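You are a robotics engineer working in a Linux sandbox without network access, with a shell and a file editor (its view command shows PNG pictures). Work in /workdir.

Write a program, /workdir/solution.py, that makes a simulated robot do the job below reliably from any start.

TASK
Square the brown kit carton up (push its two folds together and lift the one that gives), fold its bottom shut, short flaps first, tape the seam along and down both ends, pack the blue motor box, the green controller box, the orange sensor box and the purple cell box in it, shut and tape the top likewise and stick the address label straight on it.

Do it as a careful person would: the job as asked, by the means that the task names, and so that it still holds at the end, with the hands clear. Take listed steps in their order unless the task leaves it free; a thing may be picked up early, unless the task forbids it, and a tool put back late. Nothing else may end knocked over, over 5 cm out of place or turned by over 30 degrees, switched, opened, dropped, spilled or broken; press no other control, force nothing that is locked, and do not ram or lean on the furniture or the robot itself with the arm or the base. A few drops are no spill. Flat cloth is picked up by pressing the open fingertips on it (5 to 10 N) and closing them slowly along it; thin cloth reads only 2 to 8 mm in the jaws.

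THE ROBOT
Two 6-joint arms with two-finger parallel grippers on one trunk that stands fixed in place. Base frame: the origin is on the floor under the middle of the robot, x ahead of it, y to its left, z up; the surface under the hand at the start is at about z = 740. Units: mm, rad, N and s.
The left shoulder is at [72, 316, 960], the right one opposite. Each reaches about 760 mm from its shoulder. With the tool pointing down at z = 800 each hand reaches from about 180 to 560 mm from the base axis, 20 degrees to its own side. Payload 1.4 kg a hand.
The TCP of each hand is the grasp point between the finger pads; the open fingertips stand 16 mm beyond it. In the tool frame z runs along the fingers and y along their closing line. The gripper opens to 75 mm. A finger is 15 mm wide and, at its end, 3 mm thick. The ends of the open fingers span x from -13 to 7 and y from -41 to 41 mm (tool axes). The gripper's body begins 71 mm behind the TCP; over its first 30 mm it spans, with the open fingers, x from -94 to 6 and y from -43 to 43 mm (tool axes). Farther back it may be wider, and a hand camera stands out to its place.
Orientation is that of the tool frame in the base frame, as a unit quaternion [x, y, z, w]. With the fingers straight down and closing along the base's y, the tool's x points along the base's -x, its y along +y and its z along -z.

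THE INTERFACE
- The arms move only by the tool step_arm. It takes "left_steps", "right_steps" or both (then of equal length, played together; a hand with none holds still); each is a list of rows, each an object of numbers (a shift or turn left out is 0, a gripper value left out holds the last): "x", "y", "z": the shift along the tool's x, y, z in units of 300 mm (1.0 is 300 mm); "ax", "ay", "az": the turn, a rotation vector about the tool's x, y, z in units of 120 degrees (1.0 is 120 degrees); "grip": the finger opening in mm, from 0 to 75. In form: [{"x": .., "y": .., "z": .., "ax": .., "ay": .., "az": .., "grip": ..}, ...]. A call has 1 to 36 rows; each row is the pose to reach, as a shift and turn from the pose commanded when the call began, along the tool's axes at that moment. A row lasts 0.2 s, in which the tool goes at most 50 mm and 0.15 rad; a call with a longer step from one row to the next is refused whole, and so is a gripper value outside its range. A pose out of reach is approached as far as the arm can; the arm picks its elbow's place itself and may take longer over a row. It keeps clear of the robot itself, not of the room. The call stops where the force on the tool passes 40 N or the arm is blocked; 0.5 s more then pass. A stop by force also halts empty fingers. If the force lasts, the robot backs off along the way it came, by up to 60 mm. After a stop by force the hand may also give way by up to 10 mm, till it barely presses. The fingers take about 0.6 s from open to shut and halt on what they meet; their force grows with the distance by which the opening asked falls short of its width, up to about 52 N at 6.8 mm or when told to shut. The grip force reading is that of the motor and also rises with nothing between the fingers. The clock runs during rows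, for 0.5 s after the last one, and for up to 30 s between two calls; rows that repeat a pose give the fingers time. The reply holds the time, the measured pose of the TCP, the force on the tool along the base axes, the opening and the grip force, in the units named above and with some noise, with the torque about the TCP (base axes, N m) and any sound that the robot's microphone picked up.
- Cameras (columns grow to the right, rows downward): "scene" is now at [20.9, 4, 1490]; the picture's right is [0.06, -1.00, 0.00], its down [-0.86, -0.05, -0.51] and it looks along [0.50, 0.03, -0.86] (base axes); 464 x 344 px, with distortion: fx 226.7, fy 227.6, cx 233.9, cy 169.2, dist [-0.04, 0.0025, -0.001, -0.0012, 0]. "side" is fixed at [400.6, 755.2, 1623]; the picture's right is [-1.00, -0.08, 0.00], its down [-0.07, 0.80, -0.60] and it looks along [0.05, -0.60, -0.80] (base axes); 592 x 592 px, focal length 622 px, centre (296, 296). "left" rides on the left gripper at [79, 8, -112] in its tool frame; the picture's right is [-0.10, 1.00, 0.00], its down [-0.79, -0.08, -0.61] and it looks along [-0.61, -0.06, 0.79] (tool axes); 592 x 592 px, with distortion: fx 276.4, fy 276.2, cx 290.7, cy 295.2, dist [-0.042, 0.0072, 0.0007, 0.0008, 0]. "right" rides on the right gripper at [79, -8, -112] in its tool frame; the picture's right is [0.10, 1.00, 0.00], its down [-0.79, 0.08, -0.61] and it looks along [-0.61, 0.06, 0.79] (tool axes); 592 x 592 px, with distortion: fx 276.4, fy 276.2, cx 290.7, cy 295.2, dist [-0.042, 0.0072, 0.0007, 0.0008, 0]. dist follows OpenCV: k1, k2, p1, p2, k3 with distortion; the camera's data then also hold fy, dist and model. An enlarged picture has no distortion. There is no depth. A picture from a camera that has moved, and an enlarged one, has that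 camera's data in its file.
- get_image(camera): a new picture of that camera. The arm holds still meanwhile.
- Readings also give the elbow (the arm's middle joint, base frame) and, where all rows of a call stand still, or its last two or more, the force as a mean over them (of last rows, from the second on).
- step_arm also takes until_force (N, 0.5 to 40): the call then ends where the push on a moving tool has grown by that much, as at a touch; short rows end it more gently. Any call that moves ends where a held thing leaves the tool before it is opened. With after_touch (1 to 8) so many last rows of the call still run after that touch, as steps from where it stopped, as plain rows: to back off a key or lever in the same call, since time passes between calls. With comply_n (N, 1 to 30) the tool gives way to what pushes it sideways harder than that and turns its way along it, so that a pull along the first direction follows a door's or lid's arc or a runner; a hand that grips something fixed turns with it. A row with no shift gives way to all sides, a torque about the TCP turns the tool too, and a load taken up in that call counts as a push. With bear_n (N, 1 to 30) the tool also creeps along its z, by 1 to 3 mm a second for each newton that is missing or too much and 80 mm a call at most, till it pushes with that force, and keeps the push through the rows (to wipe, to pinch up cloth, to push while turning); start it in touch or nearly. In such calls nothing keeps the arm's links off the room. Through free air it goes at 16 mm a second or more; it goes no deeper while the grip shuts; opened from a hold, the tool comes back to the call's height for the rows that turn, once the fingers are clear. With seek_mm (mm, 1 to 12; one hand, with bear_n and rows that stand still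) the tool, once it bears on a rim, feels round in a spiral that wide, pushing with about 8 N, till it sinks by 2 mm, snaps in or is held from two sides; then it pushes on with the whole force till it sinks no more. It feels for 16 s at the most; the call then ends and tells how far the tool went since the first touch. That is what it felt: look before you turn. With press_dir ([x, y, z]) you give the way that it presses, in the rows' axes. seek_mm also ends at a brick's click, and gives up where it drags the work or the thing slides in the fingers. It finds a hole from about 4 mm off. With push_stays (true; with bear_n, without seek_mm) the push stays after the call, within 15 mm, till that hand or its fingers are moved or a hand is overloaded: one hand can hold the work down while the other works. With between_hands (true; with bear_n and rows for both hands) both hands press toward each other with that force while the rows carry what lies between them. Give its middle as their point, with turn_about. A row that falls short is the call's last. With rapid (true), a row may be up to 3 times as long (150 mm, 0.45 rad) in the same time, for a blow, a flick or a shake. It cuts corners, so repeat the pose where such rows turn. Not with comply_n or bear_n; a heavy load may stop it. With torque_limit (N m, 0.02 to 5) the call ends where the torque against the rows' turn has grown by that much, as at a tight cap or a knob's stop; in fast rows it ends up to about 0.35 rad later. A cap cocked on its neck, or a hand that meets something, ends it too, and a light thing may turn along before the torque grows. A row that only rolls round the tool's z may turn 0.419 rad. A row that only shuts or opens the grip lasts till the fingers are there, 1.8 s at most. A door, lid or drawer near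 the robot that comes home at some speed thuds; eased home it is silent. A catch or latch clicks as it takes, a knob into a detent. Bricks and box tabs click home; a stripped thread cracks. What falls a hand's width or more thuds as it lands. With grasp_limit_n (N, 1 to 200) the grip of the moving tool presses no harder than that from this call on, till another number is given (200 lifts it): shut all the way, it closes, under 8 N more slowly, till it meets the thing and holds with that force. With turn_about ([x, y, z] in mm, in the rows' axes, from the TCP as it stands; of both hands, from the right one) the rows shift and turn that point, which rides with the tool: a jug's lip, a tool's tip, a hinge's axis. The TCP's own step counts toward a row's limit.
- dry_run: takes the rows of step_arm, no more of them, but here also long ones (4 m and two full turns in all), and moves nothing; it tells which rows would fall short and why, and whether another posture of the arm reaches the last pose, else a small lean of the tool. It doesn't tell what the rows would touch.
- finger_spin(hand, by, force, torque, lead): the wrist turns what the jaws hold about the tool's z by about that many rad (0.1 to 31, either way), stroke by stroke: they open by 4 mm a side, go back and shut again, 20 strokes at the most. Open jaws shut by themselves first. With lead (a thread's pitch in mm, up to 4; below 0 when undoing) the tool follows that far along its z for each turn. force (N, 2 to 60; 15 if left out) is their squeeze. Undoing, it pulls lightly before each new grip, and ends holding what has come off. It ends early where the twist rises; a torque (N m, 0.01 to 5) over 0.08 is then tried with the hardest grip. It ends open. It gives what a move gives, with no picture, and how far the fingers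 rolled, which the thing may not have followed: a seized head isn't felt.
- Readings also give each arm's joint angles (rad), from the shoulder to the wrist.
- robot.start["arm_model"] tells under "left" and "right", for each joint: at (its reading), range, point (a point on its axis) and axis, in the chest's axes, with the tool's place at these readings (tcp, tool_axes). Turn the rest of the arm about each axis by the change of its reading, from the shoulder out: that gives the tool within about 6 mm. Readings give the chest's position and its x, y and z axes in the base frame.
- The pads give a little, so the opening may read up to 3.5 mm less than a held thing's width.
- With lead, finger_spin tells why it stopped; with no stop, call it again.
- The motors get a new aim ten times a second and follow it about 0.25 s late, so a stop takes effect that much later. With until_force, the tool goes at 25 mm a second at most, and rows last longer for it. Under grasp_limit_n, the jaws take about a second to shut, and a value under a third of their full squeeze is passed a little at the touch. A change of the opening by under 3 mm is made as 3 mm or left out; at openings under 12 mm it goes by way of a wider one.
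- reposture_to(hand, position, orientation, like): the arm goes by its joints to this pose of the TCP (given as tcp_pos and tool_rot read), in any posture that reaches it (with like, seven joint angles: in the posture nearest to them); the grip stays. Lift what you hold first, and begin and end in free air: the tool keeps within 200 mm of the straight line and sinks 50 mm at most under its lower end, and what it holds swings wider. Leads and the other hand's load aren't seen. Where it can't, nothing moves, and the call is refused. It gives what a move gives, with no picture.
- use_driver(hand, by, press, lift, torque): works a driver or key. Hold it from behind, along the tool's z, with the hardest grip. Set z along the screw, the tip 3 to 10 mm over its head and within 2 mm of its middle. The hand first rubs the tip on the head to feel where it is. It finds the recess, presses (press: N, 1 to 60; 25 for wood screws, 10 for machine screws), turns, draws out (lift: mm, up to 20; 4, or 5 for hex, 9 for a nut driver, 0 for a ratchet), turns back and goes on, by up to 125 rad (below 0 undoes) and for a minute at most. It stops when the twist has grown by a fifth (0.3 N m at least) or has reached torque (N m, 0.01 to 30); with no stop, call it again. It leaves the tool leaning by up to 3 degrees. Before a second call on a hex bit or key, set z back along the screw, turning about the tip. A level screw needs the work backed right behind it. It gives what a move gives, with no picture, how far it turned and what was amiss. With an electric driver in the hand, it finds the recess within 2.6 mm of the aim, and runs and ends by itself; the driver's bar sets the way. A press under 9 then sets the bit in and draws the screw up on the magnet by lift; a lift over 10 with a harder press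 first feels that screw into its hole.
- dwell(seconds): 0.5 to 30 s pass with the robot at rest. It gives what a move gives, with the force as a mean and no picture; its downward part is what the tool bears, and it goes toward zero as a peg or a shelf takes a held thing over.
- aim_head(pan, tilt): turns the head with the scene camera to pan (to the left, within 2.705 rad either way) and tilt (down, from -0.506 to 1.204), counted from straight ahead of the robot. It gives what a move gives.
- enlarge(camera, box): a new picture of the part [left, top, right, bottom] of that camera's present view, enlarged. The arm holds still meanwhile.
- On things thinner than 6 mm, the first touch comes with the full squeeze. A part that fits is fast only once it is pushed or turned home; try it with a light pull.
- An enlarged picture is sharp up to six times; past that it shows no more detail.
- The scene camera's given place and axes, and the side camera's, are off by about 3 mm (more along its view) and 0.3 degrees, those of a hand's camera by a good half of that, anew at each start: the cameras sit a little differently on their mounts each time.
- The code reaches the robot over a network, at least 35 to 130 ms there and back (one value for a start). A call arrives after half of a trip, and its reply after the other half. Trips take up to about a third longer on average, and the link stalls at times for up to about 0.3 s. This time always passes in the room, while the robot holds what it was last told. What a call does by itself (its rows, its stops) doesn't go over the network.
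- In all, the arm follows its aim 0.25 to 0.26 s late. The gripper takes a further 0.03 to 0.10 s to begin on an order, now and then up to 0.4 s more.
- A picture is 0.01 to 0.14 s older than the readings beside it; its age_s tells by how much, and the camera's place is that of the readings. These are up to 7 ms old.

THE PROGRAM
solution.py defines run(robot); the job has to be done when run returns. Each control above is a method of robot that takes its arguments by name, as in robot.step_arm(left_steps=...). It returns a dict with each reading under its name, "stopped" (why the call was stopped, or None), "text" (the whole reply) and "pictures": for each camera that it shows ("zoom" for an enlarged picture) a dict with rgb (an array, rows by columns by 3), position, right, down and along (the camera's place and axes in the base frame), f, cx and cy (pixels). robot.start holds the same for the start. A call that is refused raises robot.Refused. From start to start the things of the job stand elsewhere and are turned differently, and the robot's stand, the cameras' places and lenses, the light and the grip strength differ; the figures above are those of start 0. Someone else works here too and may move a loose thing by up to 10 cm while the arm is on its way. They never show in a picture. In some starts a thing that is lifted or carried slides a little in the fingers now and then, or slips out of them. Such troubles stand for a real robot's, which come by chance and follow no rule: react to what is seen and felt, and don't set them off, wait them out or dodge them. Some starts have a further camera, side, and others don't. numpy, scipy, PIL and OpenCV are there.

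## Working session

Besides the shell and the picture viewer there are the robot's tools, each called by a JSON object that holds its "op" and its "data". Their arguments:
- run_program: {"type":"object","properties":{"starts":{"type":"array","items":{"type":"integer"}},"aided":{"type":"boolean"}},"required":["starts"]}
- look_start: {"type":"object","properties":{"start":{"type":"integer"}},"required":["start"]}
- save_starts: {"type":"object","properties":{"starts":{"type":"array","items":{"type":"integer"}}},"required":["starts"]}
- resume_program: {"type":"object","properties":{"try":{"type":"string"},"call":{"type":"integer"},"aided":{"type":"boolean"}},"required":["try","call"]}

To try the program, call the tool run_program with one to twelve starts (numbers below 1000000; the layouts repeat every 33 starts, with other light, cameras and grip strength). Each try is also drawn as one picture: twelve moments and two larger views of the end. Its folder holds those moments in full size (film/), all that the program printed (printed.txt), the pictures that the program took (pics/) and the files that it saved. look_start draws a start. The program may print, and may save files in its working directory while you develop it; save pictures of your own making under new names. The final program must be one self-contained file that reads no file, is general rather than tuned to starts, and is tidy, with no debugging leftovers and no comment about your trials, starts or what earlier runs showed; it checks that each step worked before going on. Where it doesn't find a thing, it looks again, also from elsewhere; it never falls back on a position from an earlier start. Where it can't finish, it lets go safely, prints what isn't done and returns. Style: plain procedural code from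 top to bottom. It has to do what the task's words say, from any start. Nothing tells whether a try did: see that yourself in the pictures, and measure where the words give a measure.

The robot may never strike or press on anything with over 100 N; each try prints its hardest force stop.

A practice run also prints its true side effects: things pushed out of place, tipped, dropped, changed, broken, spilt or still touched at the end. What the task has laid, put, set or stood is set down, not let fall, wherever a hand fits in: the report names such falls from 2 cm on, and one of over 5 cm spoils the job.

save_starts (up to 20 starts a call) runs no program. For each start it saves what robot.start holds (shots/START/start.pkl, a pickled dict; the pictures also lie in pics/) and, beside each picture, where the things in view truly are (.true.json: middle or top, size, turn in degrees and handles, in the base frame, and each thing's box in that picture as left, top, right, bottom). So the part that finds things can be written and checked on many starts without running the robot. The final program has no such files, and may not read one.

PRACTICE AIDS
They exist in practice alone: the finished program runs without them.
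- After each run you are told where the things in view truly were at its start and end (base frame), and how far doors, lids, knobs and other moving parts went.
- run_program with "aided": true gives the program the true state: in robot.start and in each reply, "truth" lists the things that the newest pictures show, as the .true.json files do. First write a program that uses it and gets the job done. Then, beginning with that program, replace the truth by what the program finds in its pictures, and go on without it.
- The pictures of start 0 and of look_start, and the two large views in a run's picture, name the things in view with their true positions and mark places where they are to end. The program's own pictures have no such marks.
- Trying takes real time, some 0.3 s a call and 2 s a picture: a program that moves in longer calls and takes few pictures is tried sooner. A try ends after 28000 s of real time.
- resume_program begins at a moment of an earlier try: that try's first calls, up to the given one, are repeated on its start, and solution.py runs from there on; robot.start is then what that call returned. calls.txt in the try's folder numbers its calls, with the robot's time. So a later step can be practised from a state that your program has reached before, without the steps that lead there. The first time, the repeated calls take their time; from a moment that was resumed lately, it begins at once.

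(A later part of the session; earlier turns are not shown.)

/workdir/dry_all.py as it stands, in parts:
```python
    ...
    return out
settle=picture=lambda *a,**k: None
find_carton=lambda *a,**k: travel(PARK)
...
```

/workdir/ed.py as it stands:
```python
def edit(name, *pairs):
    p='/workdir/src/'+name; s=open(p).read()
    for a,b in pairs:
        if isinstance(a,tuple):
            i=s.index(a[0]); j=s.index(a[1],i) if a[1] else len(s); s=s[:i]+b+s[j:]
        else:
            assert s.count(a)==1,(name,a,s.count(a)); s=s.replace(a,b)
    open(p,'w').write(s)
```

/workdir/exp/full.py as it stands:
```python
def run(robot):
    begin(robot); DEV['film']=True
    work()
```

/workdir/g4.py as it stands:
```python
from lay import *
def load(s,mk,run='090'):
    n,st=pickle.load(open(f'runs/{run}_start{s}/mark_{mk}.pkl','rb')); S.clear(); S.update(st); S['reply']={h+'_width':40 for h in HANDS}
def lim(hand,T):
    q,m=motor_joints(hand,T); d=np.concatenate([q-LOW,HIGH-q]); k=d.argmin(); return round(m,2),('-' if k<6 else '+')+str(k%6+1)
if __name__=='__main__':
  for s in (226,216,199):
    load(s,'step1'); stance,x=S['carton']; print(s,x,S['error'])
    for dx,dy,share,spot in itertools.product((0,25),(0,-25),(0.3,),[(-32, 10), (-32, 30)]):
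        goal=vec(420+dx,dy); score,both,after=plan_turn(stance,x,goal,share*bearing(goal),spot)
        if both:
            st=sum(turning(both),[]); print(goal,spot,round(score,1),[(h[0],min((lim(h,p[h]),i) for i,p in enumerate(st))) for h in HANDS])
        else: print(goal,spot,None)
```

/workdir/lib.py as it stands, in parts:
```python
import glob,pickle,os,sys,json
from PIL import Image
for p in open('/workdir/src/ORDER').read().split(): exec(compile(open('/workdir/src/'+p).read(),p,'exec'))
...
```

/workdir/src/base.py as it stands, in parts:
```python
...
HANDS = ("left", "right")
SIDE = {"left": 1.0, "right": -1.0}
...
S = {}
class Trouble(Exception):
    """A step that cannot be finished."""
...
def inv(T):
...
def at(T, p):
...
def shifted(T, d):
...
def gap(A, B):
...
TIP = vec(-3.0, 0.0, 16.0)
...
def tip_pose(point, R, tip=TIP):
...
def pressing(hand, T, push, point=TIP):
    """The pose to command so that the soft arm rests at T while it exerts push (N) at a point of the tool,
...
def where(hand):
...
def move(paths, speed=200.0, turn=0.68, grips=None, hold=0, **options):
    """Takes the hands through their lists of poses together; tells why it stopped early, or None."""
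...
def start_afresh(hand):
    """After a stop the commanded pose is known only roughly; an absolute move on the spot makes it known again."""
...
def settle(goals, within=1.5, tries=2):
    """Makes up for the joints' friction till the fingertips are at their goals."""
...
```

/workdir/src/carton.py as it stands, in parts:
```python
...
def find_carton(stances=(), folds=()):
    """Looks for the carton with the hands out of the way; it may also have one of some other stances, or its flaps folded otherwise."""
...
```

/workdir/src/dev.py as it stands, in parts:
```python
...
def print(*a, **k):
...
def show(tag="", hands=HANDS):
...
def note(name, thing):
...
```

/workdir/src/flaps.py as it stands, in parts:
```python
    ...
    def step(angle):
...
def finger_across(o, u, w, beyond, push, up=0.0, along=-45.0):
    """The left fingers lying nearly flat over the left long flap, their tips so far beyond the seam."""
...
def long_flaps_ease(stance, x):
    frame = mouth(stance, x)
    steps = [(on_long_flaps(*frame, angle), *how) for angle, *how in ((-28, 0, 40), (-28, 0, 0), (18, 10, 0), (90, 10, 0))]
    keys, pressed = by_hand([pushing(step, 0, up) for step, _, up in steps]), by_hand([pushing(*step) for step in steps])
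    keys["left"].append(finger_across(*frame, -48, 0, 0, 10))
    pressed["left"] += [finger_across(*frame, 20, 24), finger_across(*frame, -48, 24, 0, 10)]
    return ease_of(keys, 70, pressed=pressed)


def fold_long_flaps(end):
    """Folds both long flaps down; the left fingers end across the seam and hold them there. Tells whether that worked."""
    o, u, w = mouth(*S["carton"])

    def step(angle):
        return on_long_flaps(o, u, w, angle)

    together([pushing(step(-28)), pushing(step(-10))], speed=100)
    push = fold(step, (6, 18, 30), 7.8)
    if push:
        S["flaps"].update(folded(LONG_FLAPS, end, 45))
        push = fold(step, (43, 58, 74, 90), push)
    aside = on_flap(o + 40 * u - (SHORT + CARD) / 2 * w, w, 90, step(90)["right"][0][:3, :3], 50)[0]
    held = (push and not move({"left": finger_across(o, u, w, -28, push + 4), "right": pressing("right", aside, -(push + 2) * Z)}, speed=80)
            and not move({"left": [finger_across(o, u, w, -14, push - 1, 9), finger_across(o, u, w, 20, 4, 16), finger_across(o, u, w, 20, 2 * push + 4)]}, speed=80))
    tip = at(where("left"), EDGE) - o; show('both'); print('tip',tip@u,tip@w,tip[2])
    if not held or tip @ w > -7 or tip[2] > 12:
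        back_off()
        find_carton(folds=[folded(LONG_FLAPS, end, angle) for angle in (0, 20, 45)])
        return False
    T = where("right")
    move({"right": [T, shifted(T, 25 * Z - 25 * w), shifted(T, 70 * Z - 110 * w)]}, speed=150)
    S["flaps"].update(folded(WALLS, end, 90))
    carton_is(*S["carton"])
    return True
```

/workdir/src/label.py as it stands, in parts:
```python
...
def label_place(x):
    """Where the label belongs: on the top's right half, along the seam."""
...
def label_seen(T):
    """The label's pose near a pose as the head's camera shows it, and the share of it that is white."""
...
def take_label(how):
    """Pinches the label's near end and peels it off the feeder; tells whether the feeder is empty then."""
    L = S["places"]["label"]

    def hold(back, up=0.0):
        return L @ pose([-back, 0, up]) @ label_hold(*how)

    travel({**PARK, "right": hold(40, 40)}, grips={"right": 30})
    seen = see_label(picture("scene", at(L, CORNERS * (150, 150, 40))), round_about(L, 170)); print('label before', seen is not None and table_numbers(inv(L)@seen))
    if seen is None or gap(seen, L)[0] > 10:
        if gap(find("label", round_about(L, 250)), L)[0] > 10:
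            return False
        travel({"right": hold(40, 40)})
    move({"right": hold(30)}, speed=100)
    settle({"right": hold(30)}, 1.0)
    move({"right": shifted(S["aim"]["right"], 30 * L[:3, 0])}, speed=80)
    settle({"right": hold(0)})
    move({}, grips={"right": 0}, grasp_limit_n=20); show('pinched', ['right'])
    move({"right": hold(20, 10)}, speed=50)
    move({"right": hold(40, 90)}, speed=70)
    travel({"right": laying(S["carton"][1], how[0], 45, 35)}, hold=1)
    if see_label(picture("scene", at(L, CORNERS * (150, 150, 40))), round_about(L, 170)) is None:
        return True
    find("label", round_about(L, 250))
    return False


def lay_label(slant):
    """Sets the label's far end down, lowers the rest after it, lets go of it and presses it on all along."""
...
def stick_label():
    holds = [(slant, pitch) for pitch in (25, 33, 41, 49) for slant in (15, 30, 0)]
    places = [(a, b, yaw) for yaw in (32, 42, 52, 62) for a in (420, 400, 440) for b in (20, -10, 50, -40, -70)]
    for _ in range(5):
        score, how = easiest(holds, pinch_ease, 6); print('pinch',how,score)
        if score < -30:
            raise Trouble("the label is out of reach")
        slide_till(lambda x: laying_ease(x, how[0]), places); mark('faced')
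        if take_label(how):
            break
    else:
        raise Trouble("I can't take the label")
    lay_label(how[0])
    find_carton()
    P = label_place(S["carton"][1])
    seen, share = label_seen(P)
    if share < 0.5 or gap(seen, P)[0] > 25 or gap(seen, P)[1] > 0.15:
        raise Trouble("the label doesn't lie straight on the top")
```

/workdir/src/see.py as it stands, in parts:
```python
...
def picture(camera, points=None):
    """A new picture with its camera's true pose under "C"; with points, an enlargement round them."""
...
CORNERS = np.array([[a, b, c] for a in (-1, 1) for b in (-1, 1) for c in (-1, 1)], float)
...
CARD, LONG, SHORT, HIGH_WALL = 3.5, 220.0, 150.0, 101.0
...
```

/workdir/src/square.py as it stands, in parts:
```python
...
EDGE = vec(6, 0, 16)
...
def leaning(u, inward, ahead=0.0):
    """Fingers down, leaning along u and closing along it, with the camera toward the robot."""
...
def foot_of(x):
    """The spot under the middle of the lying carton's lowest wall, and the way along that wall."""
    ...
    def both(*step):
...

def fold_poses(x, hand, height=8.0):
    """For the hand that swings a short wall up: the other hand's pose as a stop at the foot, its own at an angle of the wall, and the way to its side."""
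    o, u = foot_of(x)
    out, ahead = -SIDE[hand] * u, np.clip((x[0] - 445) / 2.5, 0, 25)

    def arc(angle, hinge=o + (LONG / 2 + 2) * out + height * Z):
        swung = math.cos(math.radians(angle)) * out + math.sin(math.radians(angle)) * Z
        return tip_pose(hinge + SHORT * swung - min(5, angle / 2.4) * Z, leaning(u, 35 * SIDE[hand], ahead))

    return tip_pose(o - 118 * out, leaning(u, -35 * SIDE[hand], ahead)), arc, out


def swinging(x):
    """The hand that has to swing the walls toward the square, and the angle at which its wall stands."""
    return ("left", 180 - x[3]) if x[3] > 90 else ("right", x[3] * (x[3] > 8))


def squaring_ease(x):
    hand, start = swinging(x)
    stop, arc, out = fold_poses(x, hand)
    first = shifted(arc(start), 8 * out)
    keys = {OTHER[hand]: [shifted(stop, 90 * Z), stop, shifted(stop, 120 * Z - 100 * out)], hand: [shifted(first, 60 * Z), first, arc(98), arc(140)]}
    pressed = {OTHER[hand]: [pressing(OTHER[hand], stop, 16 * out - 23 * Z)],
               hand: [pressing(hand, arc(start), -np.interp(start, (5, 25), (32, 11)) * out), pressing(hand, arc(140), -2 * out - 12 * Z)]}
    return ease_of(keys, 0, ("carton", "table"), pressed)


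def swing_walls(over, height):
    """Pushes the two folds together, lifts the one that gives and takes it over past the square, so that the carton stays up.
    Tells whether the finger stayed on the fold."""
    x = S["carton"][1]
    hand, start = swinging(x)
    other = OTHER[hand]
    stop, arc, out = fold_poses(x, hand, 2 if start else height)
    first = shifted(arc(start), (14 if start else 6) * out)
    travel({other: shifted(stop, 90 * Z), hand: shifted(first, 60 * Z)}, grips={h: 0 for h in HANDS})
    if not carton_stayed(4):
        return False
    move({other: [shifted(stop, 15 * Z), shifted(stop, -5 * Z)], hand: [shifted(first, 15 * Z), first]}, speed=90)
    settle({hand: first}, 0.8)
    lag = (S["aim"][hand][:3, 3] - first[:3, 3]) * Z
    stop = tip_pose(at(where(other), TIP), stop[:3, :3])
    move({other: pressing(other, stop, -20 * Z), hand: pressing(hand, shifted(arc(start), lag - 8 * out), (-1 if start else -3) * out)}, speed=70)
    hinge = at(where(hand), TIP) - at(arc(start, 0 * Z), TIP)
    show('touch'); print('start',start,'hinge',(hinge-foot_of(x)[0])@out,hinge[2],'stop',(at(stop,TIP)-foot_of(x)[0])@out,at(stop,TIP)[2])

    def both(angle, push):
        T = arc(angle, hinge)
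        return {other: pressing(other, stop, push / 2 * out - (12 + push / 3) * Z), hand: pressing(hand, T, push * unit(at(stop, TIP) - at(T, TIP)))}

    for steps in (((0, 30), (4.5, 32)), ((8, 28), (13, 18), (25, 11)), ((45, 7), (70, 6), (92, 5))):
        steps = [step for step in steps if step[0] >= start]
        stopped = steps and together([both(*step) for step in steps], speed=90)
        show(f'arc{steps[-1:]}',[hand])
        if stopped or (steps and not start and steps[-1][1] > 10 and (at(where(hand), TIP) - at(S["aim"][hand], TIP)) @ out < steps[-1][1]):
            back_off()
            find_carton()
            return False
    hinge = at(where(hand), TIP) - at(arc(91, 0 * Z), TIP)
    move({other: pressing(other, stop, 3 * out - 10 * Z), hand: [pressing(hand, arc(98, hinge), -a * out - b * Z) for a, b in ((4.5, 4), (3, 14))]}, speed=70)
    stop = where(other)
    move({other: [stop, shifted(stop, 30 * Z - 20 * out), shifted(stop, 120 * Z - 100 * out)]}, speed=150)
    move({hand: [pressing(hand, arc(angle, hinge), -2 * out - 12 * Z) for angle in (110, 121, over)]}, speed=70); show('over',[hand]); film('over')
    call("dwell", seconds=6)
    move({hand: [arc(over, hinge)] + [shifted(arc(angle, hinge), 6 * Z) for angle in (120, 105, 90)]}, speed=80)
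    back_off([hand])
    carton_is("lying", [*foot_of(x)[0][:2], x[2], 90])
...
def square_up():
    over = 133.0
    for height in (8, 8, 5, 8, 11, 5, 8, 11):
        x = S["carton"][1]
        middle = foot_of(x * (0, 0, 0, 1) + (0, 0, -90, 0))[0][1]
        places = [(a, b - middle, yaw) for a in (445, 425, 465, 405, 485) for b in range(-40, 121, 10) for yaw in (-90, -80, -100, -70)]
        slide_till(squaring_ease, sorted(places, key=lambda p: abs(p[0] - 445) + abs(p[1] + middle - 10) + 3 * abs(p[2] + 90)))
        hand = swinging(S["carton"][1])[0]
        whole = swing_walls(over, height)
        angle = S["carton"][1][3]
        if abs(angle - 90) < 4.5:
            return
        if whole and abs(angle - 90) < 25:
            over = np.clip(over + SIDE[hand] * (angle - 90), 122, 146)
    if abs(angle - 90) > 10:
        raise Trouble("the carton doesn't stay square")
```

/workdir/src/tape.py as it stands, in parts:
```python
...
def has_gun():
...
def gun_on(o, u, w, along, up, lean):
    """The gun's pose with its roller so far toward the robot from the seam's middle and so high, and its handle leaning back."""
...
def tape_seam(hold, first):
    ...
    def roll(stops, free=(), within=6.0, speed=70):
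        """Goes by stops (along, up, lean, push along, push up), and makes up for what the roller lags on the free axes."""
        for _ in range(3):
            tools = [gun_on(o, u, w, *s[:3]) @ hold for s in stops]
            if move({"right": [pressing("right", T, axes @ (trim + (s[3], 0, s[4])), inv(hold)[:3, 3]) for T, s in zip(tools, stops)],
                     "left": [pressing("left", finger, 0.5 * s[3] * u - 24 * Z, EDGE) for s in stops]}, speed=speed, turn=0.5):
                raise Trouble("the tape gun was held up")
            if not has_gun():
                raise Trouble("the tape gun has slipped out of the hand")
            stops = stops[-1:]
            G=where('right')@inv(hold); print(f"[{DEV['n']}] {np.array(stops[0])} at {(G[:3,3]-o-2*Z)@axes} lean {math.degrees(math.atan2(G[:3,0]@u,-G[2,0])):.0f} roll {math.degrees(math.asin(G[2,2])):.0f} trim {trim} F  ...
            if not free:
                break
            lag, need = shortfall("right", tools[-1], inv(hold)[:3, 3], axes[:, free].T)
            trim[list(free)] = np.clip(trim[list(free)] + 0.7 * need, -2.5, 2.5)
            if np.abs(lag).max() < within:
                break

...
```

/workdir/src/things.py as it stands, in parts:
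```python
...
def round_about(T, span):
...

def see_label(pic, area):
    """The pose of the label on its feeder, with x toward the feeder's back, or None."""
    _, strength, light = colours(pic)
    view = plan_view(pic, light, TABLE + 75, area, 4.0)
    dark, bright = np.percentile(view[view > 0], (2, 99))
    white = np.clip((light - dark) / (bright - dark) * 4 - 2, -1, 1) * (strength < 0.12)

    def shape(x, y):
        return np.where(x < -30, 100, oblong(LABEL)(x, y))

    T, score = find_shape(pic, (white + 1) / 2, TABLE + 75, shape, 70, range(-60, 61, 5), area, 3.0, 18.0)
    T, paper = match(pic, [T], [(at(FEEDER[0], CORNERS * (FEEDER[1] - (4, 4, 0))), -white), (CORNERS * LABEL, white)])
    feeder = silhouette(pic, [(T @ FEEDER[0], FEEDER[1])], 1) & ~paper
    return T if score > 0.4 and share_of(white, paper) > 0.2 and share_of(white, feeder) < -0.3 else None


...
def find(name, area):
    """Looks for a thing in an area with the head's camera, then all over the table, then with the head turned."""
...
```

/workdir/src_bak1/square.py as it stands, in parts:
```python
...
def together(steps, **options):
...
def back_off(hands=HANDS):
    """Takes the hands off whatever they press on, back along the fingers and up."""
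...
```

```bash
cd /workdir; cat > e1.py <<'E'
from ed import edit
edit('square.py',
(('def fold_poses','def swinging'),'''def fold_poses(x, hand):
    """For the hand that swings a short wall up: the other hand's pose as a stop at the foot, its own at an angle of the wall, and the way to its side."""
    o, u = foot_of(x)
    out = -SIDE[hand] * u

    def arc(angle, hinge=o + (LONG / 2 + 2) * out + 5 * Z):
        swung = math.cos(math.radians(angle)) * out + math.sin(math.radians(angle)) * Z
        return tip_pose(hinge + SHORT * swung - min(5, angle / 2.4) * Z, leaning(u, 35 * SIDE[hand]))

    return tip_pose(o - 118 * out, leaning(u, -35 * SIDE[hand])), arc, out


'''),
('''    stop, arc, out = fold_poses(x, hand, 2 if start else height)
    first = shifted(arc(start), (14 if start else 6) * out)
''','''    stop, arc, out = fold_poses(x, hand)
    first = shifted(arc(start), 14 * out - 3 * Z if start else 7 * out)
'''),
('''    move({other: [shifted(stop, 15 * Z), shifted(stop, -5 * Z)], hand: [shifted(first, 15 * Z), first]}, speed=90)
    settle({hand: first}, 0.8)
    lag = (S["aim"][hand][:3, 3] - first[:3, 3]) * Z
''','''    lowest = first if start else pressing(hand, shifted(first, -4 * Z), -4 * Z)
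    move({other: [shifted(stop, 15 * Z), shifted(stop, -5 * Z)], hand: [shifted(first, 15 * Z), first, lowest]}, speed=90)
    if not start:
        show('table'); first = shifted(first, (at(where(hand), TIP)[2] + height - at(first, TIP)[2]) * Z)
        move({hand: first}, speed=70)
    settle({hand: first}, 0.8)
    lag = (S["aim"][hand][:3, 3] - arc(start)[:3, 3] + 3 * Z * bool(start)) * Z
'''),
('''pressing(hand, shifted(arc(start), lag - 8 * out), (-1 if start else -3) * out)}''','''pressing(hand, shifted(arc(start), lag - 8 * out - 3 * Z * bool(start)), (-1 if start else -3) * out)}'''),
(('    for steps in (((0, 30)','    hinge = at(where(hand), TIP) - at(arc(91'),'''    def span():
        return np.linalg.norm(at(where(hand), TIP) - at(where(other), TIP))

    flat = span()
    for steps in (((0, 30), (4.5, 32)), ((8, 28), (13, 18), (25, 11)), ((45, 7),), ((70, 6), (92, 5))):
        steps = [step for step in steps if step[0] >= start]
        if not steps:
            continue
        (angle, push), stopped = steps[-1], together([both(*step) for step in steps], speed=90)
        show(f'arc{steps[-1:]} {span()-flat:.1f}',[hand])
        slipped = not start and push > 10 and (at(where(hand), TIP) - at(S["aim"][hand], TIP)) @ out < push
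        unfolded = not start and angle == 45 and span() > flat - 12
        if unfolded and not stopped:
            together([both(*step) for step in ((25, 8), (13, 8), (0, 4))], speed=90)
        if stopped or slipped or unfolded:
            back_off()
            find_carton()
            return False
'''),
('for height in (8, 8, 5, 8, 11, 5, 8, 11):','for height in (5.6, 5.6, 8, 3, 5.6, 8, 3, 10):'),
)
E
python3 e1.py; sed -n 110,150p src/square.py
```

```text
def squaring_ease(x):
    hand, start = swinging(x)
    stop, arc, out = fold_poses(x, hand)
    first = shifted(arc(start), 8 * out)
    keys = {OTHER[hand]: [shifted(stop, 90 * Z), stop, shifted(stop, 120 * Z - 100 * out)], hand: [shifted(first, 60 * Z), first, arc(98), arc(140)]}
    pressed = {OTHER[hand]: [pressing(OTHER[hand], stop, 16 * out - 23 * Z)],
               hand: [pressing(hand, arc(start), -np.interp(start, (5, 25), (32, 11)) * out), pressing(hand, arc(140), -2 * out - 12 * Z)]}
    return ease_of(keys, 0, ("carton", "table"), pressed)


def swing_walls(over, height):
    """Pushes the two folds together, lifts the one that gives and takes it over past the square, so that the carton stays up.
    Tells whether the finger stayed on the fold."""
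    x = S["carton"][1]
    hand, start = swinging(x)
    other = OTHER[hand]
    stop, arc, out = fold_poses(x, hand)
    first = shifted(arc(start), 14 * out - 3 * Z if start else 7 * out)
    travel({other: shifted(stop, 90 * Z), hand: shifted(first, 60 * Z)}, grips={h: 0 for h in HANDS})
    if not carton_stayed(4):
        return False
    lowest = first if start else pressing(hand, shifted(first, -4 * Z), -4 * Z)
    move({other: [shifted(stop, 15 * Z), shifted(stop, -5 * Z)], hand: [shifted(first, 15 * Z), first, lowest]}, speed=90)
    if not start:
        show('table'); first = shifted(first, (at(where(hand), TIP)[2] + height - at(first, TIP)[2]) * Z)
        move({hand: first}, speed=70)
    settle({hand: first}, 0.8)
    lag = (S["aim"][hand][:3, 3] - arc(start)[:3, 3] + 3 * Z * bool(start)) * Z
    stop = tip_pose(at(where(other), TIP), stop[:3, :3])
    move({other: pressing(other, stop, -20 * Z), hand: pressing(hand, shifted(arc(start), lag - 8 * out - 3 * Z * bool(start)), (-1 if start else -3) * out)}, speed=70)
    hinge = at(where(hand), TIP) - at(arc(start, 0 * Z), TIP)
    show('touch'); print('start',start,'hinge',(hinge-foot_of(x)[0])@out,hinge[2],'stop',(at(stop,TIP)-foot_of(x)[0])@out,at(stop,TIP)[2])

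    def both(angle, push):
        T = arc(angle, hinge)
        return {other: pressing(other, stop, push / 2 * out - (12 + push / 3) * Z), hand: pressing(hand, T, push * unit(at(stop, TIP) - at(T, TIP)))}

    def span():
        return np.linalg.norm(at(where(hand), TIP) - at(where(other), TIP))
```

```bash
cd /workdir; cat > e1.py <<'E'
from ed import edit
edit('square.py',
('(LONG / 2 + 2) * out + 5 * Z','(LONG / 2 + 2) * out + 2 * Z'),
('''    first = shifted(arc(start), 8 * out)
    keys''','''    first = shifted(arc(start), 8 * out + 3 * Z)
    keys'''),
('''14 * out - 3 * Z if start else 7 * out)''','''(14 if start else 7) * out)'''),
(('    lowest = first if','    stop = tip_pose(at(where(other)'),'''    move({other: [shifted(stop, 15 * Z), shifted(stop, -5 * Z)], hand: [shifted(first, 15 * Z), pressing(hand, first, (0 if start else -5) * Z)]}, speed=90)
    if not start:
        show('table'); first = shifted(first, (np.clip(where(hand)[2, 3] - first[2, 3], -3, 4) + height) * Z)
        move({hand: first}, speed=70)
    settle({hand: first}, 0.8)
    lag = (S["aim"][hand][:3, 3] - arc(start)[:3, 3]) * Z
'''),
(' - 8 * out - 3 * Z * bool(start)), (-1',' - 8 * out), (-1'),
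('for yaw in (-90, -80, -100, -70)]','for yaw in (-90, -84, -78, -100, -70)]'),
)
edit('flaps.py',
('finger_across(o, u, w, 20, 2 * push + 4)','finger_across(o, u, w, 20, min(20, 2 * push + 4))'),
('[finger_across(*frame, 20, 24), finger_across(*frame, -48, 24, 0, 10)]','[finger_across(*frame, 20, 20), finger_across(*frame, -48, 20, 0, 10)]'),
)
edit('tape.py',
(('''            tools = [gun_on(o, u, w, *s[:3]) @ hold for s in stops]''','''            stops = stops[-1:]'''),'''            tools = [gun_on(o, u, w, *s[:3]) @ hold for s in stops]
            stopped = move({"right": [pressing("right", T, axes @ (trim + (s[3], 0, s[4])), inv(hold)[:3, 3]) for T, s in zip(tools, stops)],
                            "left": [pressing("left", finger, 0.5 * s[3] * u - 20 * Z, EDGE) for s in stops]}, speed=speed, turn=0.5)
            if not has_gun():
                raise Trouble("the tape gun has slipped out of the hand")
            if stopped:
                print('STOPPED',stopped)
                for hand in HANDS:
                    start_afresh(hand)
                stops = stops[-1:]
                continue
'''),
)
E
python3 e1.py; sed -n 150,185p src/tape.py; grep -n "hidden" src/*.py | head -20
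```

```text
        """Goes by stops (along, up, lean, push along, push up), and makes up for what the roller lags on the free axes."""
        for _ in range(3):
            tools = [gun_on(o, u, w, *s[:3]) @ hold for s in stops]
            stopped = move({"right": [pressing("right", T, axes @ (trim + (s[3], 0, s[4])), inv(hold)[:3, 3]) for T, s in zip(tools, stops)],
                            "left": [pressing("left", finger, 0.5 * s[3] * u - 20 * Z, EDGE) for s in stops]}, speed=speed, turn=0.5)
            if not has_gun():
                raise Trouble("the tape gun has slipped out of the hand")
            if stopped:
                print('STOPPED',stopped)
                for hand in HANDS:
                    start_afresh(hand)
                stops = stops[-1:]
                continue
            stops = stops[-1:]
            G=where('right')@inv(hold); print(f"[{DEV['n']}] {np.array(stops[0])} at {(G[:3,3]-o-2*Z)@axes} lean {math.degrees(math.atan2(G[:3,0]@u,-G[2,0])):.0f} roll {math.degrees(math.asin(G[2,2])):.0f} trim {trim} F {force('right')@axes} L {(at(where('left'),EDGE)-o-2*Z)@axes} apart {between(*(arm_balls(h,where(h),width(h)) for h in HANDS)):.0f}",[l for l in S['reply']['text'].split('\n') if 'hear' in l])
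            if not free:
                break
            lag, need = shortfall("right", tools[-1], inv(hold)[:3, 3], axes[:, free].T)
            trim[list(free)] = np.clip(trim[list(free)] + 0.7 * need, -2.5, 2.5)
            if np.abs(lag).max() < within:
                break

    travel({"right": shifted(gun_on(o, u, w, -END - 30, -20, 3) @ hold, -60 * w)}, hold=2)
    hold = hold_now(hold, first)
    for press in (6, 8, 8):
        S["heard"] = ""
        roll([(-END - 28, -45, 3, 0, 0), (-END - 14, down, 3, 0, 0)], (1, 2), speed=120)
        roll([(-END, down, 3, 0, 0), (-END, down, 3, press, 0)])
        roll([(-END, -18, 3, press, 0.8)], (1, 2), 10)
        caught = "rip" in S["heard"]
        if caught:
            break
    roll([(-END, -8, 4, 2, 0.8), (-END + 3, 20, 7, 0.8, 0.8), (-END + 26, 20, 10, 0.8, 0)], (0, 1, 2), 9)
    trim[2] = 0
    roll([(-END + 26, ROLLER, 10, 0.8, -8)], (0, 1), 10)
    roll([(-30, ROLLER, 10, 0.8, -8)], (0, 1), 10); film('mid',o,400)
src/carton.py:76:    brown = np.clip((brownness(pic) - 0.05) / 0.015, -1, np.where(wood, 0.15, 1)) * ~pic["hidden"]
src/label.py:46:    free = ~pic["hidden"] | (light > np.percentile(light, 90))
src/see.py:32:        pic["hidden"] = behind_arms(pic)
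src/see.py:168:        if "hidden" in pic:
src/see.py:169:            keep &= ~pic["hidden"][probe[:, 1] // 2, probe[:, 0] // 2]
src/things.py:59:def see_box(pic, area, name, hidden=(), floor=BOARD):
src/things.py:67:    like[silhouette(pic, [(T, size + 4) for T, size in hidden], 1)] = 0
src/things.py:164:    view = cv2.blur(plan_view(pic, pic["rgb"] * ~pic["hidden"][..., None], TABLE, area, 3.0), (3, 3))
```

```bash
cd /workdir; cat src/see.py
```

```text
# ---------------------------------------------------------------- cameras

TABLE_COLOUR = vec(168, 185, 182)


def camera_pose(pic):
    R = np.column_stack([pic["right"], pic["down"], pic["along"]])
    return pose(pic["position"], Rotation.from_matrix(R).as_matrix())


def picture(camera, points=None):
    """A new picture with its camera's true pose under "C"; with points, an enlargement round them."""
    if points is None:
        pic = dict(call("get_image", camera=camera)["pictures"][camera])
    else:
        whole = S["lens"][camera]
        C = where(camera) @ S["mount"][camera] if camera in HANDS else whole["C"]
        px = project(whole, C, points)
        h, w = whole["rgb"].shape[:2]
        middle, half = (px.min(0) + px.max(0)) / 2, min(0.5, max(1 / 12, (np.ptp(px, axis=0) / (w, h)).max() / 2)) * vec(w, h)
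        middle = np.clip(middle, half, (w, h) - half)
        box = [int(round(v)) for v in (*(middle - half), *(middle + half))]
        pic = dict(call("enlarge", camera=camera, box=box)["pictures"]["zoom"])
    pic["rgb"] = np.float32(pic["rgb"] * S["gain"][camera])
    if camera in HANDS:
        pic["q"] = under_load(camera, joints_for(camera, camera_pose(pic) @ inv(S["given mount"][camera]))[0])
        pic["C"] = true_pose(camera, pic["q"]) @ S["mount"][camera]
    else:
        pic["C"] = camera_pose(pic) @ S["mount"][camera]
        pic["hidden"] = behind_arms(pic)
    if points is None:
        S["lens"][camera] = pic
    return pic


def behind_arms(pic):
    """The pixels of a picture that the arms, and what they hold, may cover."""
    mask = np.zeros(pic["rgb"].shape[:2], np.uint8)
    balls = np.vstack([arm_balls(h, where(h), width(h)) for h in HANDS])
    depth = (balls[:, :3] - pic["C"][:3, 3]) @ pic["C"][:3, 2]
    for p, r in zip(project(pic, pic["C"], balls[:, :3]), pic["f"] * (balls[:, 3] + 16) / np.maximum(depth, 100)):
        cv2.circle(mask, (int(p[0]), int(p[1])), int(r), 1, -1)
    return mask > 0


def project(pic, C, points):
    """Pixels of base-frame points in a picture taken from camera pose C."""
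    p = (np.asarray(points, float) - C[:3, 3]) @ C[:3, :3]
    depth = np.maximum(p[..., 2], 1.0)
    a, b = np.clip(p[..., 0] / depth, -2, 2), np.clip(p[..., 1] / depth, -2, 2)
    k1, k2, p1, p2, k3 = pic.get("dist", np.zeros(5))
    r = a * a + b * b
    a, b = a * k + 2 * p1 * a * b + p2 * (r + 2 * a * a), b * k + p1 * (r + 2 * b * b) + 2 * p2 * a * b
    return np.stack([pic["cx"] - 0.5 + pic["f"] * a, pic["cy"] - 0.5 + pic.get("fy", pic["f"]) * b], -1)


def rays(pic, C, pixels):
    K = np.array([[pic["f"], 0, pic["cx"] - 0.5], [0, pic.get("fy", pic["f"]), pic["cy"] - 0.5], [0, 0, 1]])
    p = cv2.undistortPoints(np.asarray(pixels, float).reshape(-1, 1, 2), K, np.asarray(pic.get("dist", np.zeros(5)), float))[:, 0]
    return np.column_stack([p, np.ones(len(p))]) @ C[:3, :3].T


def on_plane(pic, C, pixels, height):
    d = rays(pic, C, pixels)
    return C[:3, 3] + d * ((height - C[2, 3]) / np.minimum(d[:, 2], -1e-3))[:, None]


def plan_view(pic, image, height, area, step=2.0):
    """An image of a picture laid out on a level plane: rows go along x, columns along y."""
    x, y = np.meshgrid(np.arange(area[0], area[1], step), np.arange(area[2], area[3], step), indexing="ij")
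    px = project(pic, pic["C"], np.stack([x, y, np.full_like(x, height)], -1)).astype(np.float32)
    return cv2.remap(np.asarray(image, np.float32), px[..., 0], px[..., 1], cv2.INTER_LINEAR)


def balance(camera, pics):
    """Takes a camera's colour cast out of these and all later pictures, by the bare table: the greenest large thing in view."""
    rgb = np.vstack([cv2.blur(plan_view(p, p["rgb"], TABLE, (330, 600, -450, 450), 4.0), (3, 3)).reshape(-1, 3) for p in pics])
    rgb = rgb[rgb[:, 1] > 0.5 * np.percentile(rgb[:, 1], 90)]
    tint = rgb / rgb[:, 1:2]
    bare = tint[:, 0] <= np.percentile(tint[:, 0], 30)
    for _ in range(3):
        off = np.abs(tint - np.median(tint[bare], 0)).max(1)
        bare = off <= max(0.03, off.min())
    gain = TABLE_COLOUR / np.median(rgb[bare], 0)
    S["gain"][camera] = S["gain"][camera] * gain
    for pic in pics:
        pic["rgb"] = np.float32(pic["rgb"] * gain)


def find_shape(pic, likeness, height, shape, size, yaws, area, step=2.0, rim=8.0):
    """The best place and turn for a level shape that is alike inside and unlike round it, and its score.
    shape(x, y) tells how far outside a point lies; size is how far the shape reaches from its origin."""
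    view = plan_view(pic, likeness, height, area, step)
    n = int((size + 2 * rim) / step)
    x, y = np.meshgrid(np.arange(-n, n + 1) * step, np.arange(-n, n + 1) * step, indexing="ij")
    best = None, -1.0
    for yaw in yaws:
        c, s = math.cos(math.radians(yaw)), math.sin(math.radians(yaw))
        out = shape(c * x + s * y, c * y - s * x)
        inside, ring = np.clip(0.5 - out / step, 0, 1), np.clip(0.5 - (out - rim) / step, 0, 1)
        ring = ring - inside
        score = cv2.filter2D(view, -1, inside / inside.sum() - 0.5 * ring / ring.sum(), borderType=cv2.BORDER_CONSTANT)
        i, j = np.unravel_index(score.argmax(), score.shape)
        if score[i, j] > best[1]:
            best = pose([area[0] + i * step, area[2] + j * step, height], rot(Z, yaw)), float(score[i, j])
    return best


def oblong(half):
    return lambda x, y: np.maximum(np.abs(x) - half[0], np.abs(y) - half[1])


# ---------------------------------------------------------------- fitting models to pictures

CORNERS = np.array([[a, b, c] for a in (-1, 1) for b in (-1, 1) for c in (-1, 1)], float)


def brownness(pic):
    if "brown" not in pic:
        rgb = cv2.GaussianBlur(np.asarray(pic["rgb"], np.float32), (0, 0), 0.7)
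        pic["light"] = rgb.sum(2)
        pic["brown"] = (rgb[..., 1] - rgb[..., 2]) / (pic["light"] + 40)
    return pic["brown"]


def sample(image, pixels):
    p = np.asarray(pixels, np.float32)
    return cv2.remap(image, p[..., 0], p[..., 1], cv2.INTER_LINEAR, borderMode=cv2.BORDER_REPLICATE)


def outline(pic, C, blocks, spacing=6.0):
    """Points on the outline of some blocks (pose, half size): block, place in it, pixel, outward normal."""
    h, w = pic["rgb"].shape[:2]
    mask = np.zeros((2 * h, 2 * w), np.uint8)
    which, local, ahead, middle = [], [], [], []
    for k, (T, half) in enumerate(blocks):
        corners = CORNERS * half
        if ((at(T, corners) - C[:3, 3]) @ C[:3, 2]).min() < 30:
            continue
        px = project(pic, C, at(T, corners))
        hull = cv2.convexHull(px.astype(np.float32), returnPoints=False)[:, 0]
        rim = []
        for a, b in zip(hull, np.roll(hull, -1)):
            n = int(min(200, np.linalg.norm(px[a] - px[b]) / spacing))
            rim.append(corners[a] + np.linspace(0, 1, 6)[:, None] * (corners[b] - corners[a]))
            if n:
                p = corners[a] + ((np.arange(n) + 0.5) / n)[:, None] * (corners[b] - corners[a])
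                which += [k] * n
                local.append(p)
                ahead.append(at(T, p + unit(corners[b] - corners[a])))
                middle += [px.mean(0)] * n
        cv2.fillPoly(mask, [np.int32((project(pic, C, at(T, np.vstack(rim))) * 2 + 0.5) * 8)], 1, shift=3)
    if not which:
        return np.zeros(0, int), np.zeros((0, 3)), np.zeros((0, 2)), np.zeros((0, 2))
    cv2.drawContours(mask, cv2.findContours(mask, cv2.RETR_EXTERNAL, cv2.CHAIN_APPROX_SIMPLE)[0], -1, 1, -1)
    which, local = np.array(which), np.vstack(local)
    px = project(pic, C, place(blocks, which, local))
    along = project(pic, C, np.vstack(ahead)) - px
    normal = along[:, ::-1] * (1, -1) / (np.linalg.norm(along, axis=1, keepdims=True) + 1e-9)
    normal *= np.sign(((px - np.array(middle)) * normal).sum(1, keepdims=True))
    keep = (px > 3).all(1) & (px < (w - 4, h - 4)).all(1)
    for d in (1.2, 4, 8):
        probe = np.clip(np.int32((px + d * normal) * 2 + 1), 0, (2 * w - 1, 2 * h - 1))
        keep &= mask[probe[:, 1], probe[:, 0]] == 0
        if "hidden" in pic:
            keep &= ~pic["hidden"][probe[:, 1] // 2, probe[:, 0] // 2]
    return which[keep], local[keep], px[keep], normal[keep]


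def place(blocks, which, local):
    T = np.array([b[0] for b in blocks])[which]
    return np.einsum("nij,nj->ni", T[:, :3, :3], local) + T[:, :3, 3]


def brown_edges(pic, px, normal, reach):
    """How far along each normal the brown card ends, and whether that edge was seen."""
    steps = np.arange(-reach - 5, reach + 5.01, 0.5)
    line = px[:, None] + steps[None, :, None] * normal[:, None]
    brown, light = sample(brownness(pic), line), sample(pic["light"], line)
    drop = brown[:, 7:-13] - brown[:, 13:-7]
    drop = np.where((light[:, 20:] > 0.5 * light[:, :-20]) & (brown[:, :-20] - brown[:, 20:] > 0.04), drop, 0)
    s = steps[10:-10]
    best = (drop * np.exp(-0.5 * (s / reach) ** 2)).argmax(1)
    near = np.abs(s[None] - s[best][:, None]) <= 1.5
    weight = np.where(near, np.maximum(drop - 0.6 * drop[np.arange(len(px)), best][:, None], 0), 0) + 1e-9 * near
    return (weight * s).sum(1) / weight.sum(1), drop[np.arange(len(px)), best] > 0.025


def fit(pics, build, x, sigma, reaches, guess=None, near=1.5):
    """Fits numbers x, each good to about sigma, so that the blocks that build(x) gives with the camera poses
    lie on the edges in the pictures. Gives x, and for each picture how many outline points agree of how many."""
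    start, x, sigma = np.array(x, float), np.array(x if guess is None else guess, float), np.array(sigma, float)
    for reach in reaches:
        cameras, blocks = build(x)
        found = []
        for pic, C in zip(pics, cameras):
            which, local, px, normal = outline(pic, C, blocks)
            shift, seen = brown_edges(pic, px, normal, reach) if len(px) else (np.zeros(0), np.zeros(0, bool))
            found.append((which[seen], local[seen], (px + shift[:, None] * normal)[seen], normal[seen], len(px)))

        def misses(x):
            cameras, blocks = build(x)
            return np.concatenate([((project(pic, C, place(blocks, f[0], f[1])) - f[2]) * f[3]).sum(1)
                                   for pic, C, f in zip(pics, cameras, found)])

        r = misses(x)
        J = np.column_stack([(misses(x + d) - r) / 0.01 for d in np.diag(sigma) * 0.01])
        step = np.zeros(len(x))
        for scale in (reach / 2, reach / 3, reach / 4, reach / 5):
            weight = 0.3 / max(1.0, reach / 6) ** 2 / (1 + ((r + J @ step) / max(scale, 0.6)) ** 2)
            step = -np.linalg.solve(J.T @ (J * weight[:, None]) + np.eye(len(x)), J.T @ (weight * r) + (x - start) / sigma)
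        x = x + step * sigma
    parts = np.split(np.abs(misses(x)), np.cumsum([len(f[0]) for f in found])[:-1])
    return x, [(int((p < near).sum()), f[4]) for p, f in zip(parts, found)]


# ---------------------------------------------------------------- the carton

CARD, LONG, SHORT, HIGH_WALL = 3.5, 220.0, 150.0, 101.0
WALLS = ("front", "right", "back", "left")


def panels(T, angle, flaps=None):
    """The carton's twelve panels. T lies under the middle of its front wall, x along it, z into the carton;
    angle is that between the walls; flaps holds the angle by which each (wall, end) is folded in."""
    hinge = T @ pose([-LONG / 2, 0, CARD])
    blocks = {}
    for wall, length, turn in zip(WALLS, (LONG, SHORT) * 2, (angle, 180 - angle) * 2):
        middle = hinge @ pose([length / 2, 0, -CARD / 2])
        blocks[wall] = middle, vec(length / 2, HIGH_WALL / 2, CARD / 2)
        inset, reach = (0.0, 77.0) if length == LONG else (CARD, 69.0)
        for end in (-1, 1):
            crease = middle @ pose([0, end * (HIGH_WALL / 2 - inset), 0], rot(X, end * (flaps or {}).get((wall, end), 0.0)))
            blocks[wall, end] = crease @ pose([0, end * (inset + reach / 2), 0]), vec(length / 2 - 3, reach / 2, CARD / 2)
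        hinge = hinge @ pose([length, 0, 0], rot(Y, -turn))
    return blocks
```

```bash
cd /workdir; cat > e1.py <<'E'
from ed import edit
edit('tape.py',
('''            if stopped:
                print('STOPPED',stopped)
                for hand in HANDS:
                    start_afresh(hand)
                stops = stops[-1:]
                continue
            stops = stops[-1:]
''','''            stops = stops[-1:]
            if stopped:
                print('STOPPED',stopped)
                for hand in HANDS:
                    start_afresh(hand)
                continue
'''))
edit('things.py',
('def see_label(pic, area):','def see_label(pic, area, hidden=np.False_):'),
('* 4 - 2, -1, 1) * (strength < 0.12)','* 4 - 2, -1, 1) * (strength < 0.12) * ~hidden'),
)
edit('label.py',
('''    if see_label(picture("scene", at(L, CORNERS * (150, 150, 40))), round_about(L, 170)) is None:
        return True
    find("label", round_about(L, 250))
    return False
''','''    pic = picture("scene", at(L, CORNERS * (150, 150, 40))); note('feeder',pic)
    return see_label(pic, round_about(L, 170), pic["hidden"]) is None
'''),
(('        if take_label(how):\n            break',None),'''        if not take_label(how):
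            continue
        lay_label(how[0])
        find_carton()
        P = label_place(S["carton"][1])
        seen, share = label_seen(P)
        if share > 0.5 and (gap(seen, P)[0] > 25 or gap(seen, P)[1] > 0.15):
            raise Trouble("the label doesn't lie straight on the top")
        if share > 0.5:
            return
    raise Trouble("I can't get the label onto the carton")
'''),
)
E
python3 e1.py; sed -n 52,80p src/label.py; cat > j3.py <<'E'
from g4 import *
import g6
print(open('g6.py').read()[:900])
E
python3 j3.py; ls runs/090_start204/pics | tail -12
```

```text
def take_label(how):
    """Pinches the label's near end and peels it off the feeder; tells whether the feeder is empty then."""
    L = S["places"]["label"]

    def hold(back, up=0.0):
        return L @ pose([-back, 0, up]) @ label_hold(*how)

    travel({**PARK, "right": hold(40, 40)}, grips={"right": 30})
    seen = see_label(picture("scene", at(L, CORNERS * (150, 150, 40))), round_about(L, 170)); print('label before', seen is not None and table_numbers(inv(L)@seen))
    if seen is None or gap(seen, L)[0] > 10:
        if gap(find("label", round_about(L, 250)), L)[0] > 10:
            return False
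        travel({"right": hold(40, 40)})
    move({"right": hold(30)}, speed=100)
    settle({"right": hold(30)}, 1.0)
    move({"right": shifted(S["aim"]["right"], 30 * L[:3, 0])}, speed=80)
    settle({"right": hold(0)})
    move({}, grips={"right": 0}, grasp_limit_n=20); show('pinched', ['right'])
    move({"right": hold(20, 10)}, speed=50)
    move({"right": hold(40, 90)}, speed=70)
    travel({"right": laying(S["carton"][1], how[0], 45, 35)}, hold=1)
    pic = picture("scene", at(L, CORNERS * (150, 150, 40))); note('feeder',pic)
    return see_label(pic, round_about(L, 170), pic["hidden"]) is None


def lay_label(slant):
    """Sets the label's far end down, lowers the rest after it, lets go of it and presses it on all along."""
    if not carton_stayed(5):
from lay import *
def loadpic(f):
    j=json.load(open(f[:-4]+'.json')); pic={k:(np.array(v) if isinstance(v,list) else v) for k,v in j.items()}; pic['rgb']=np.array(Image.open(f).convert('RGB')); pic['C']=camera_pose(pic); return pic
if __name__=='__main__':
  for d in sorted(glob.glob('runs/090_*')):
    f=sorted(glob.glob(d+'/pics/*_scene.png'))[1]; pic=loadpic(f)
    b=brownness(pic); brown=np.clip((b-0.04)/0.04,0,1)
    T,score=find_shape(pic,brown,TABLE+9,oblong((185,125)),224,range(-135,-44,3),(150,800,-450,450),4.0,12.0)
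    m=silhouette(pic,[(T,vec(170,110,1))],1); ring=silhouette(pic,[(shifted(T,30*X),vec(240,130,1))],1)&~silhouette(pic,[(T,vec(195,135,1))],1)
    print(d[-3:],round(score,2),'card %.3f'%np.median(b[m]),np.median(pic['rgb'][m],0),'table %.3f'%np.median(b[ring]),np.median(pic['rgb'][ring],0))

497_zoom.json
497_zoom.png
499_zoom.json
499_zoom.png
500_zoom.json
500_zoom.png
502_scene.json
502_scene.png
503_zoom.json
503_zoom.png
505_scene.json
505_scene.png
```

```bash
cd /workdir; cat > e1.py <<'E'
from ed import edit
edit('label.py',
('''    for _ in range(5):
        score, how''','''    for attempt in range(5):
        if attempt:
            find("label", round_about(S["places"]["label"], 250))
        score, how'''))
E
python3 e1.py; cat dsum.py; (timeout 560 python3 dry_all.py 9 0 1 > v/d1.txt 2>&1 &) ; timeout 560 python3 dry_all.py 22 18 11 > v/d2.txt 2>&1; sleep 5; cat v/d1.txt v/d2.txt | cut -c1-200
```

```text
import re,sys
for f in sys.argv[1:]:
    for l in open(f):
        l=l.rstrip().replace('np.float64','').replace('np.int64','').replace('array','')
        w=l.split()
        if not w: continue
        if w[0]=='turn' and float(w[-1])>24: continue
        if w[0] in('bring','slide','pick','pinch','gun'):
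            try:
                if float(w[-1])>3 and not (w[1]=='till' and '2.]' in l): continue
            except: pass
        if w[0]=='turn':
            m=re.search(r'\] \((-?\d+),',l)
            if m and int(m.group(1))>24: continue
        if w[0]=='tips' and all(float(v)>5 for v in re.findall(r"': \(\((-?[\d.]+)\)",l)): continue
        if w[0] in('The','sim'): continue
        print(l[:200])
== layout 22
   gun to [ 488.2 -387.6   60. ] 6.2
   slide till [492.9  83.1 -87.    2. ] [445. -55. -90.   2.] 19.9
   tips lying [492.9  83.1 -87.    2. ] [445. -55. -90.   2.] {'left': (np.float64(25.0), (0, 0, -40)), 'right': (np.float64(25.0), (15, 0, -40))}
   turn lying [445.  20. -90.  90.] [445.   0. -90.  90.] 35.0
   bring [445.   0. -90.  90.] [430.   0. -22.  90.] 25.0
   slide [445.   0. -90.  90.] [430.   0. -22.  90.] left [-1, -1, 40] 25.0
   turn bottom up [430.   0. -22.  90.] [420.  -25.   -3.2  90. ] 35.0
   turn on end [420.  -25.   -3.2  90. ] [420.   0.   0.  90.] 36.0
   bring [ 420.    0. -180.   90.] [ 440.    0. -105.   90.] 19.0
   slide [ 420.    0. -180.   90.] [ 440.    0. -105.   90.] right [-1, 1, 40] 25.0
   pick blue 180 0 0 12.0
   pick green 180 -8 0 5.3
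   pick orange 180 -8 0 7.2
   pick purple 0 -16 0 5.7
   bring [ 440.    0. -105.   90.] [430.   0. -22.  90.] 25.0
   slide [ 440.    0. -105.   90.] [430.   0. -22.  90.] left [-1, -1, 40] 25.0
   gun to [ 655.1 -306.3   -5.7] 9.2
   pinch (15, 25) 25.0
   slide till [430.   0. -22.  90.] [420.  20.  32.  90.] 25.0
   tips upright [430.   0. -22.  90.] [420.  20.  32.  90.] {'left': (np.float64(25.0), (0, 0, -40)), 'right': (np.float64(25.0), (0, 0, -40))}
Traceback (most recent call last):
  File "/workdir/dry_all.py", line 52, in <module>
    work(); builtins.print('   sim %.0f s, calls %d, real %.0f'%(r.t,DEV['n'],time.time()-t),flush=True)
    ~~~~^^
  File "main.py", line 47, in work
    builtins.print('  ',*[round(x,1) if isinstance(x,float) else x for x in a])
            ^^^^^^
  File "label.py", line 110, in stick_label
  File "label.py", line 75, in take_label
TypeError: 'NoneType' object is not subscriptable
```

```bash
cd /workdir; sleep 45; cat v/d1.txt | cut -c1-200 | head -30; pkill -f dry_all; sed -i "s/^settle=picture=lambda \*a,\*\*k: None/settle=lambda *a,**k: None; picture=lambda *a,**k: {'hidden':0}/" dry_all.py; ./mk.py exp/full.py; (nice -n 19 python3 -u dry_all.py $(seq 0 32) > v/d1.txt 2>&1 &)
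```

```text
== layout 9
   gun to [ 446.2 -399.6   60. ] 11.9
   slide till [ 461.4 -101.   -92.     2. ] [ 485. -115.  -90.    2.] 7.1
   tips lying [ 461.4 -101.   -92.     2. ] [ 485. -115.  -90.    2.] {'left': (np.float64(25.0), (0, 0, -40)), 'right': (np.float64(25.0), (0, 0, -40))}
   turn lying [485. -40. -90.  90.] [400.  -25.  -93.4  90. ] 27.9
   bring [400.  -25.  -93.4  90. ] [410. -40. -90.  90.] 20.3
   bring [400.  -25.  -93.4  90. ] [430. -20. -22.  90.] 20.8
   slide [400.  -25.  -93.4  90. ] [430. -20. -22.  90.] left [-1, -1, 40] 25.0
   turn bottom up [430. -20. -22.  90.] [420.   0.   0.  90.] 36.0
   turn on end [420.   0.   0.  90.] [445.   0.   0.  90.] 35.0
   bring [ 445.    0. -180.   90.] [ 400.  -40. -112.   90.] 13.3
   slide [ 445.    0. -180.   90.] [ 400.  -40. -112.   90.] right [-1, 1, 40] 25.0
   pick blue 0 0 0 12.0
   pick green 0 0 0 6.0
   pick orange 0 -24 0 6.0
   pick purple 0 -24 0 5.1
   bring [ 400.  -40. -112.   90.] [430. -40. -22.  90.] 25.0
   slide [ 400.  -40. -112.   90.] [430. -40. -22.  90.] left [-1, -1, 40] 25.0
   gun to [ 582.7 -414.4    2. ] 11.9
   pinch (15, 25) 25.0
   slide till [430. -40. -22.  90.] [420. -40.  32.  90.] 20.9
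   tips upright [430. -40. -22.  90.] [420. -40.  32.  90.] {'left': (np.float64(25.0), (0, 0, -40)), 'right': (np.float64(25.0), (0, 0, -40))}
Traceback (most recent call last):
  File "/workdir/dry_all.py", line 52, in <module>
    work(); builtins.print('   sim %.0f s, calls %d, real %.0f'%(r.t,DEV['n'],time.time()-t),flush=True)
    ~~~~^^
  File "main.py", line 47, in work
    builtins.print('  ',*[round(x,1) if isinstance(x,float) else x for x in a])
            ^^^^^^
  File "label.py", line 110, in stick_label
```

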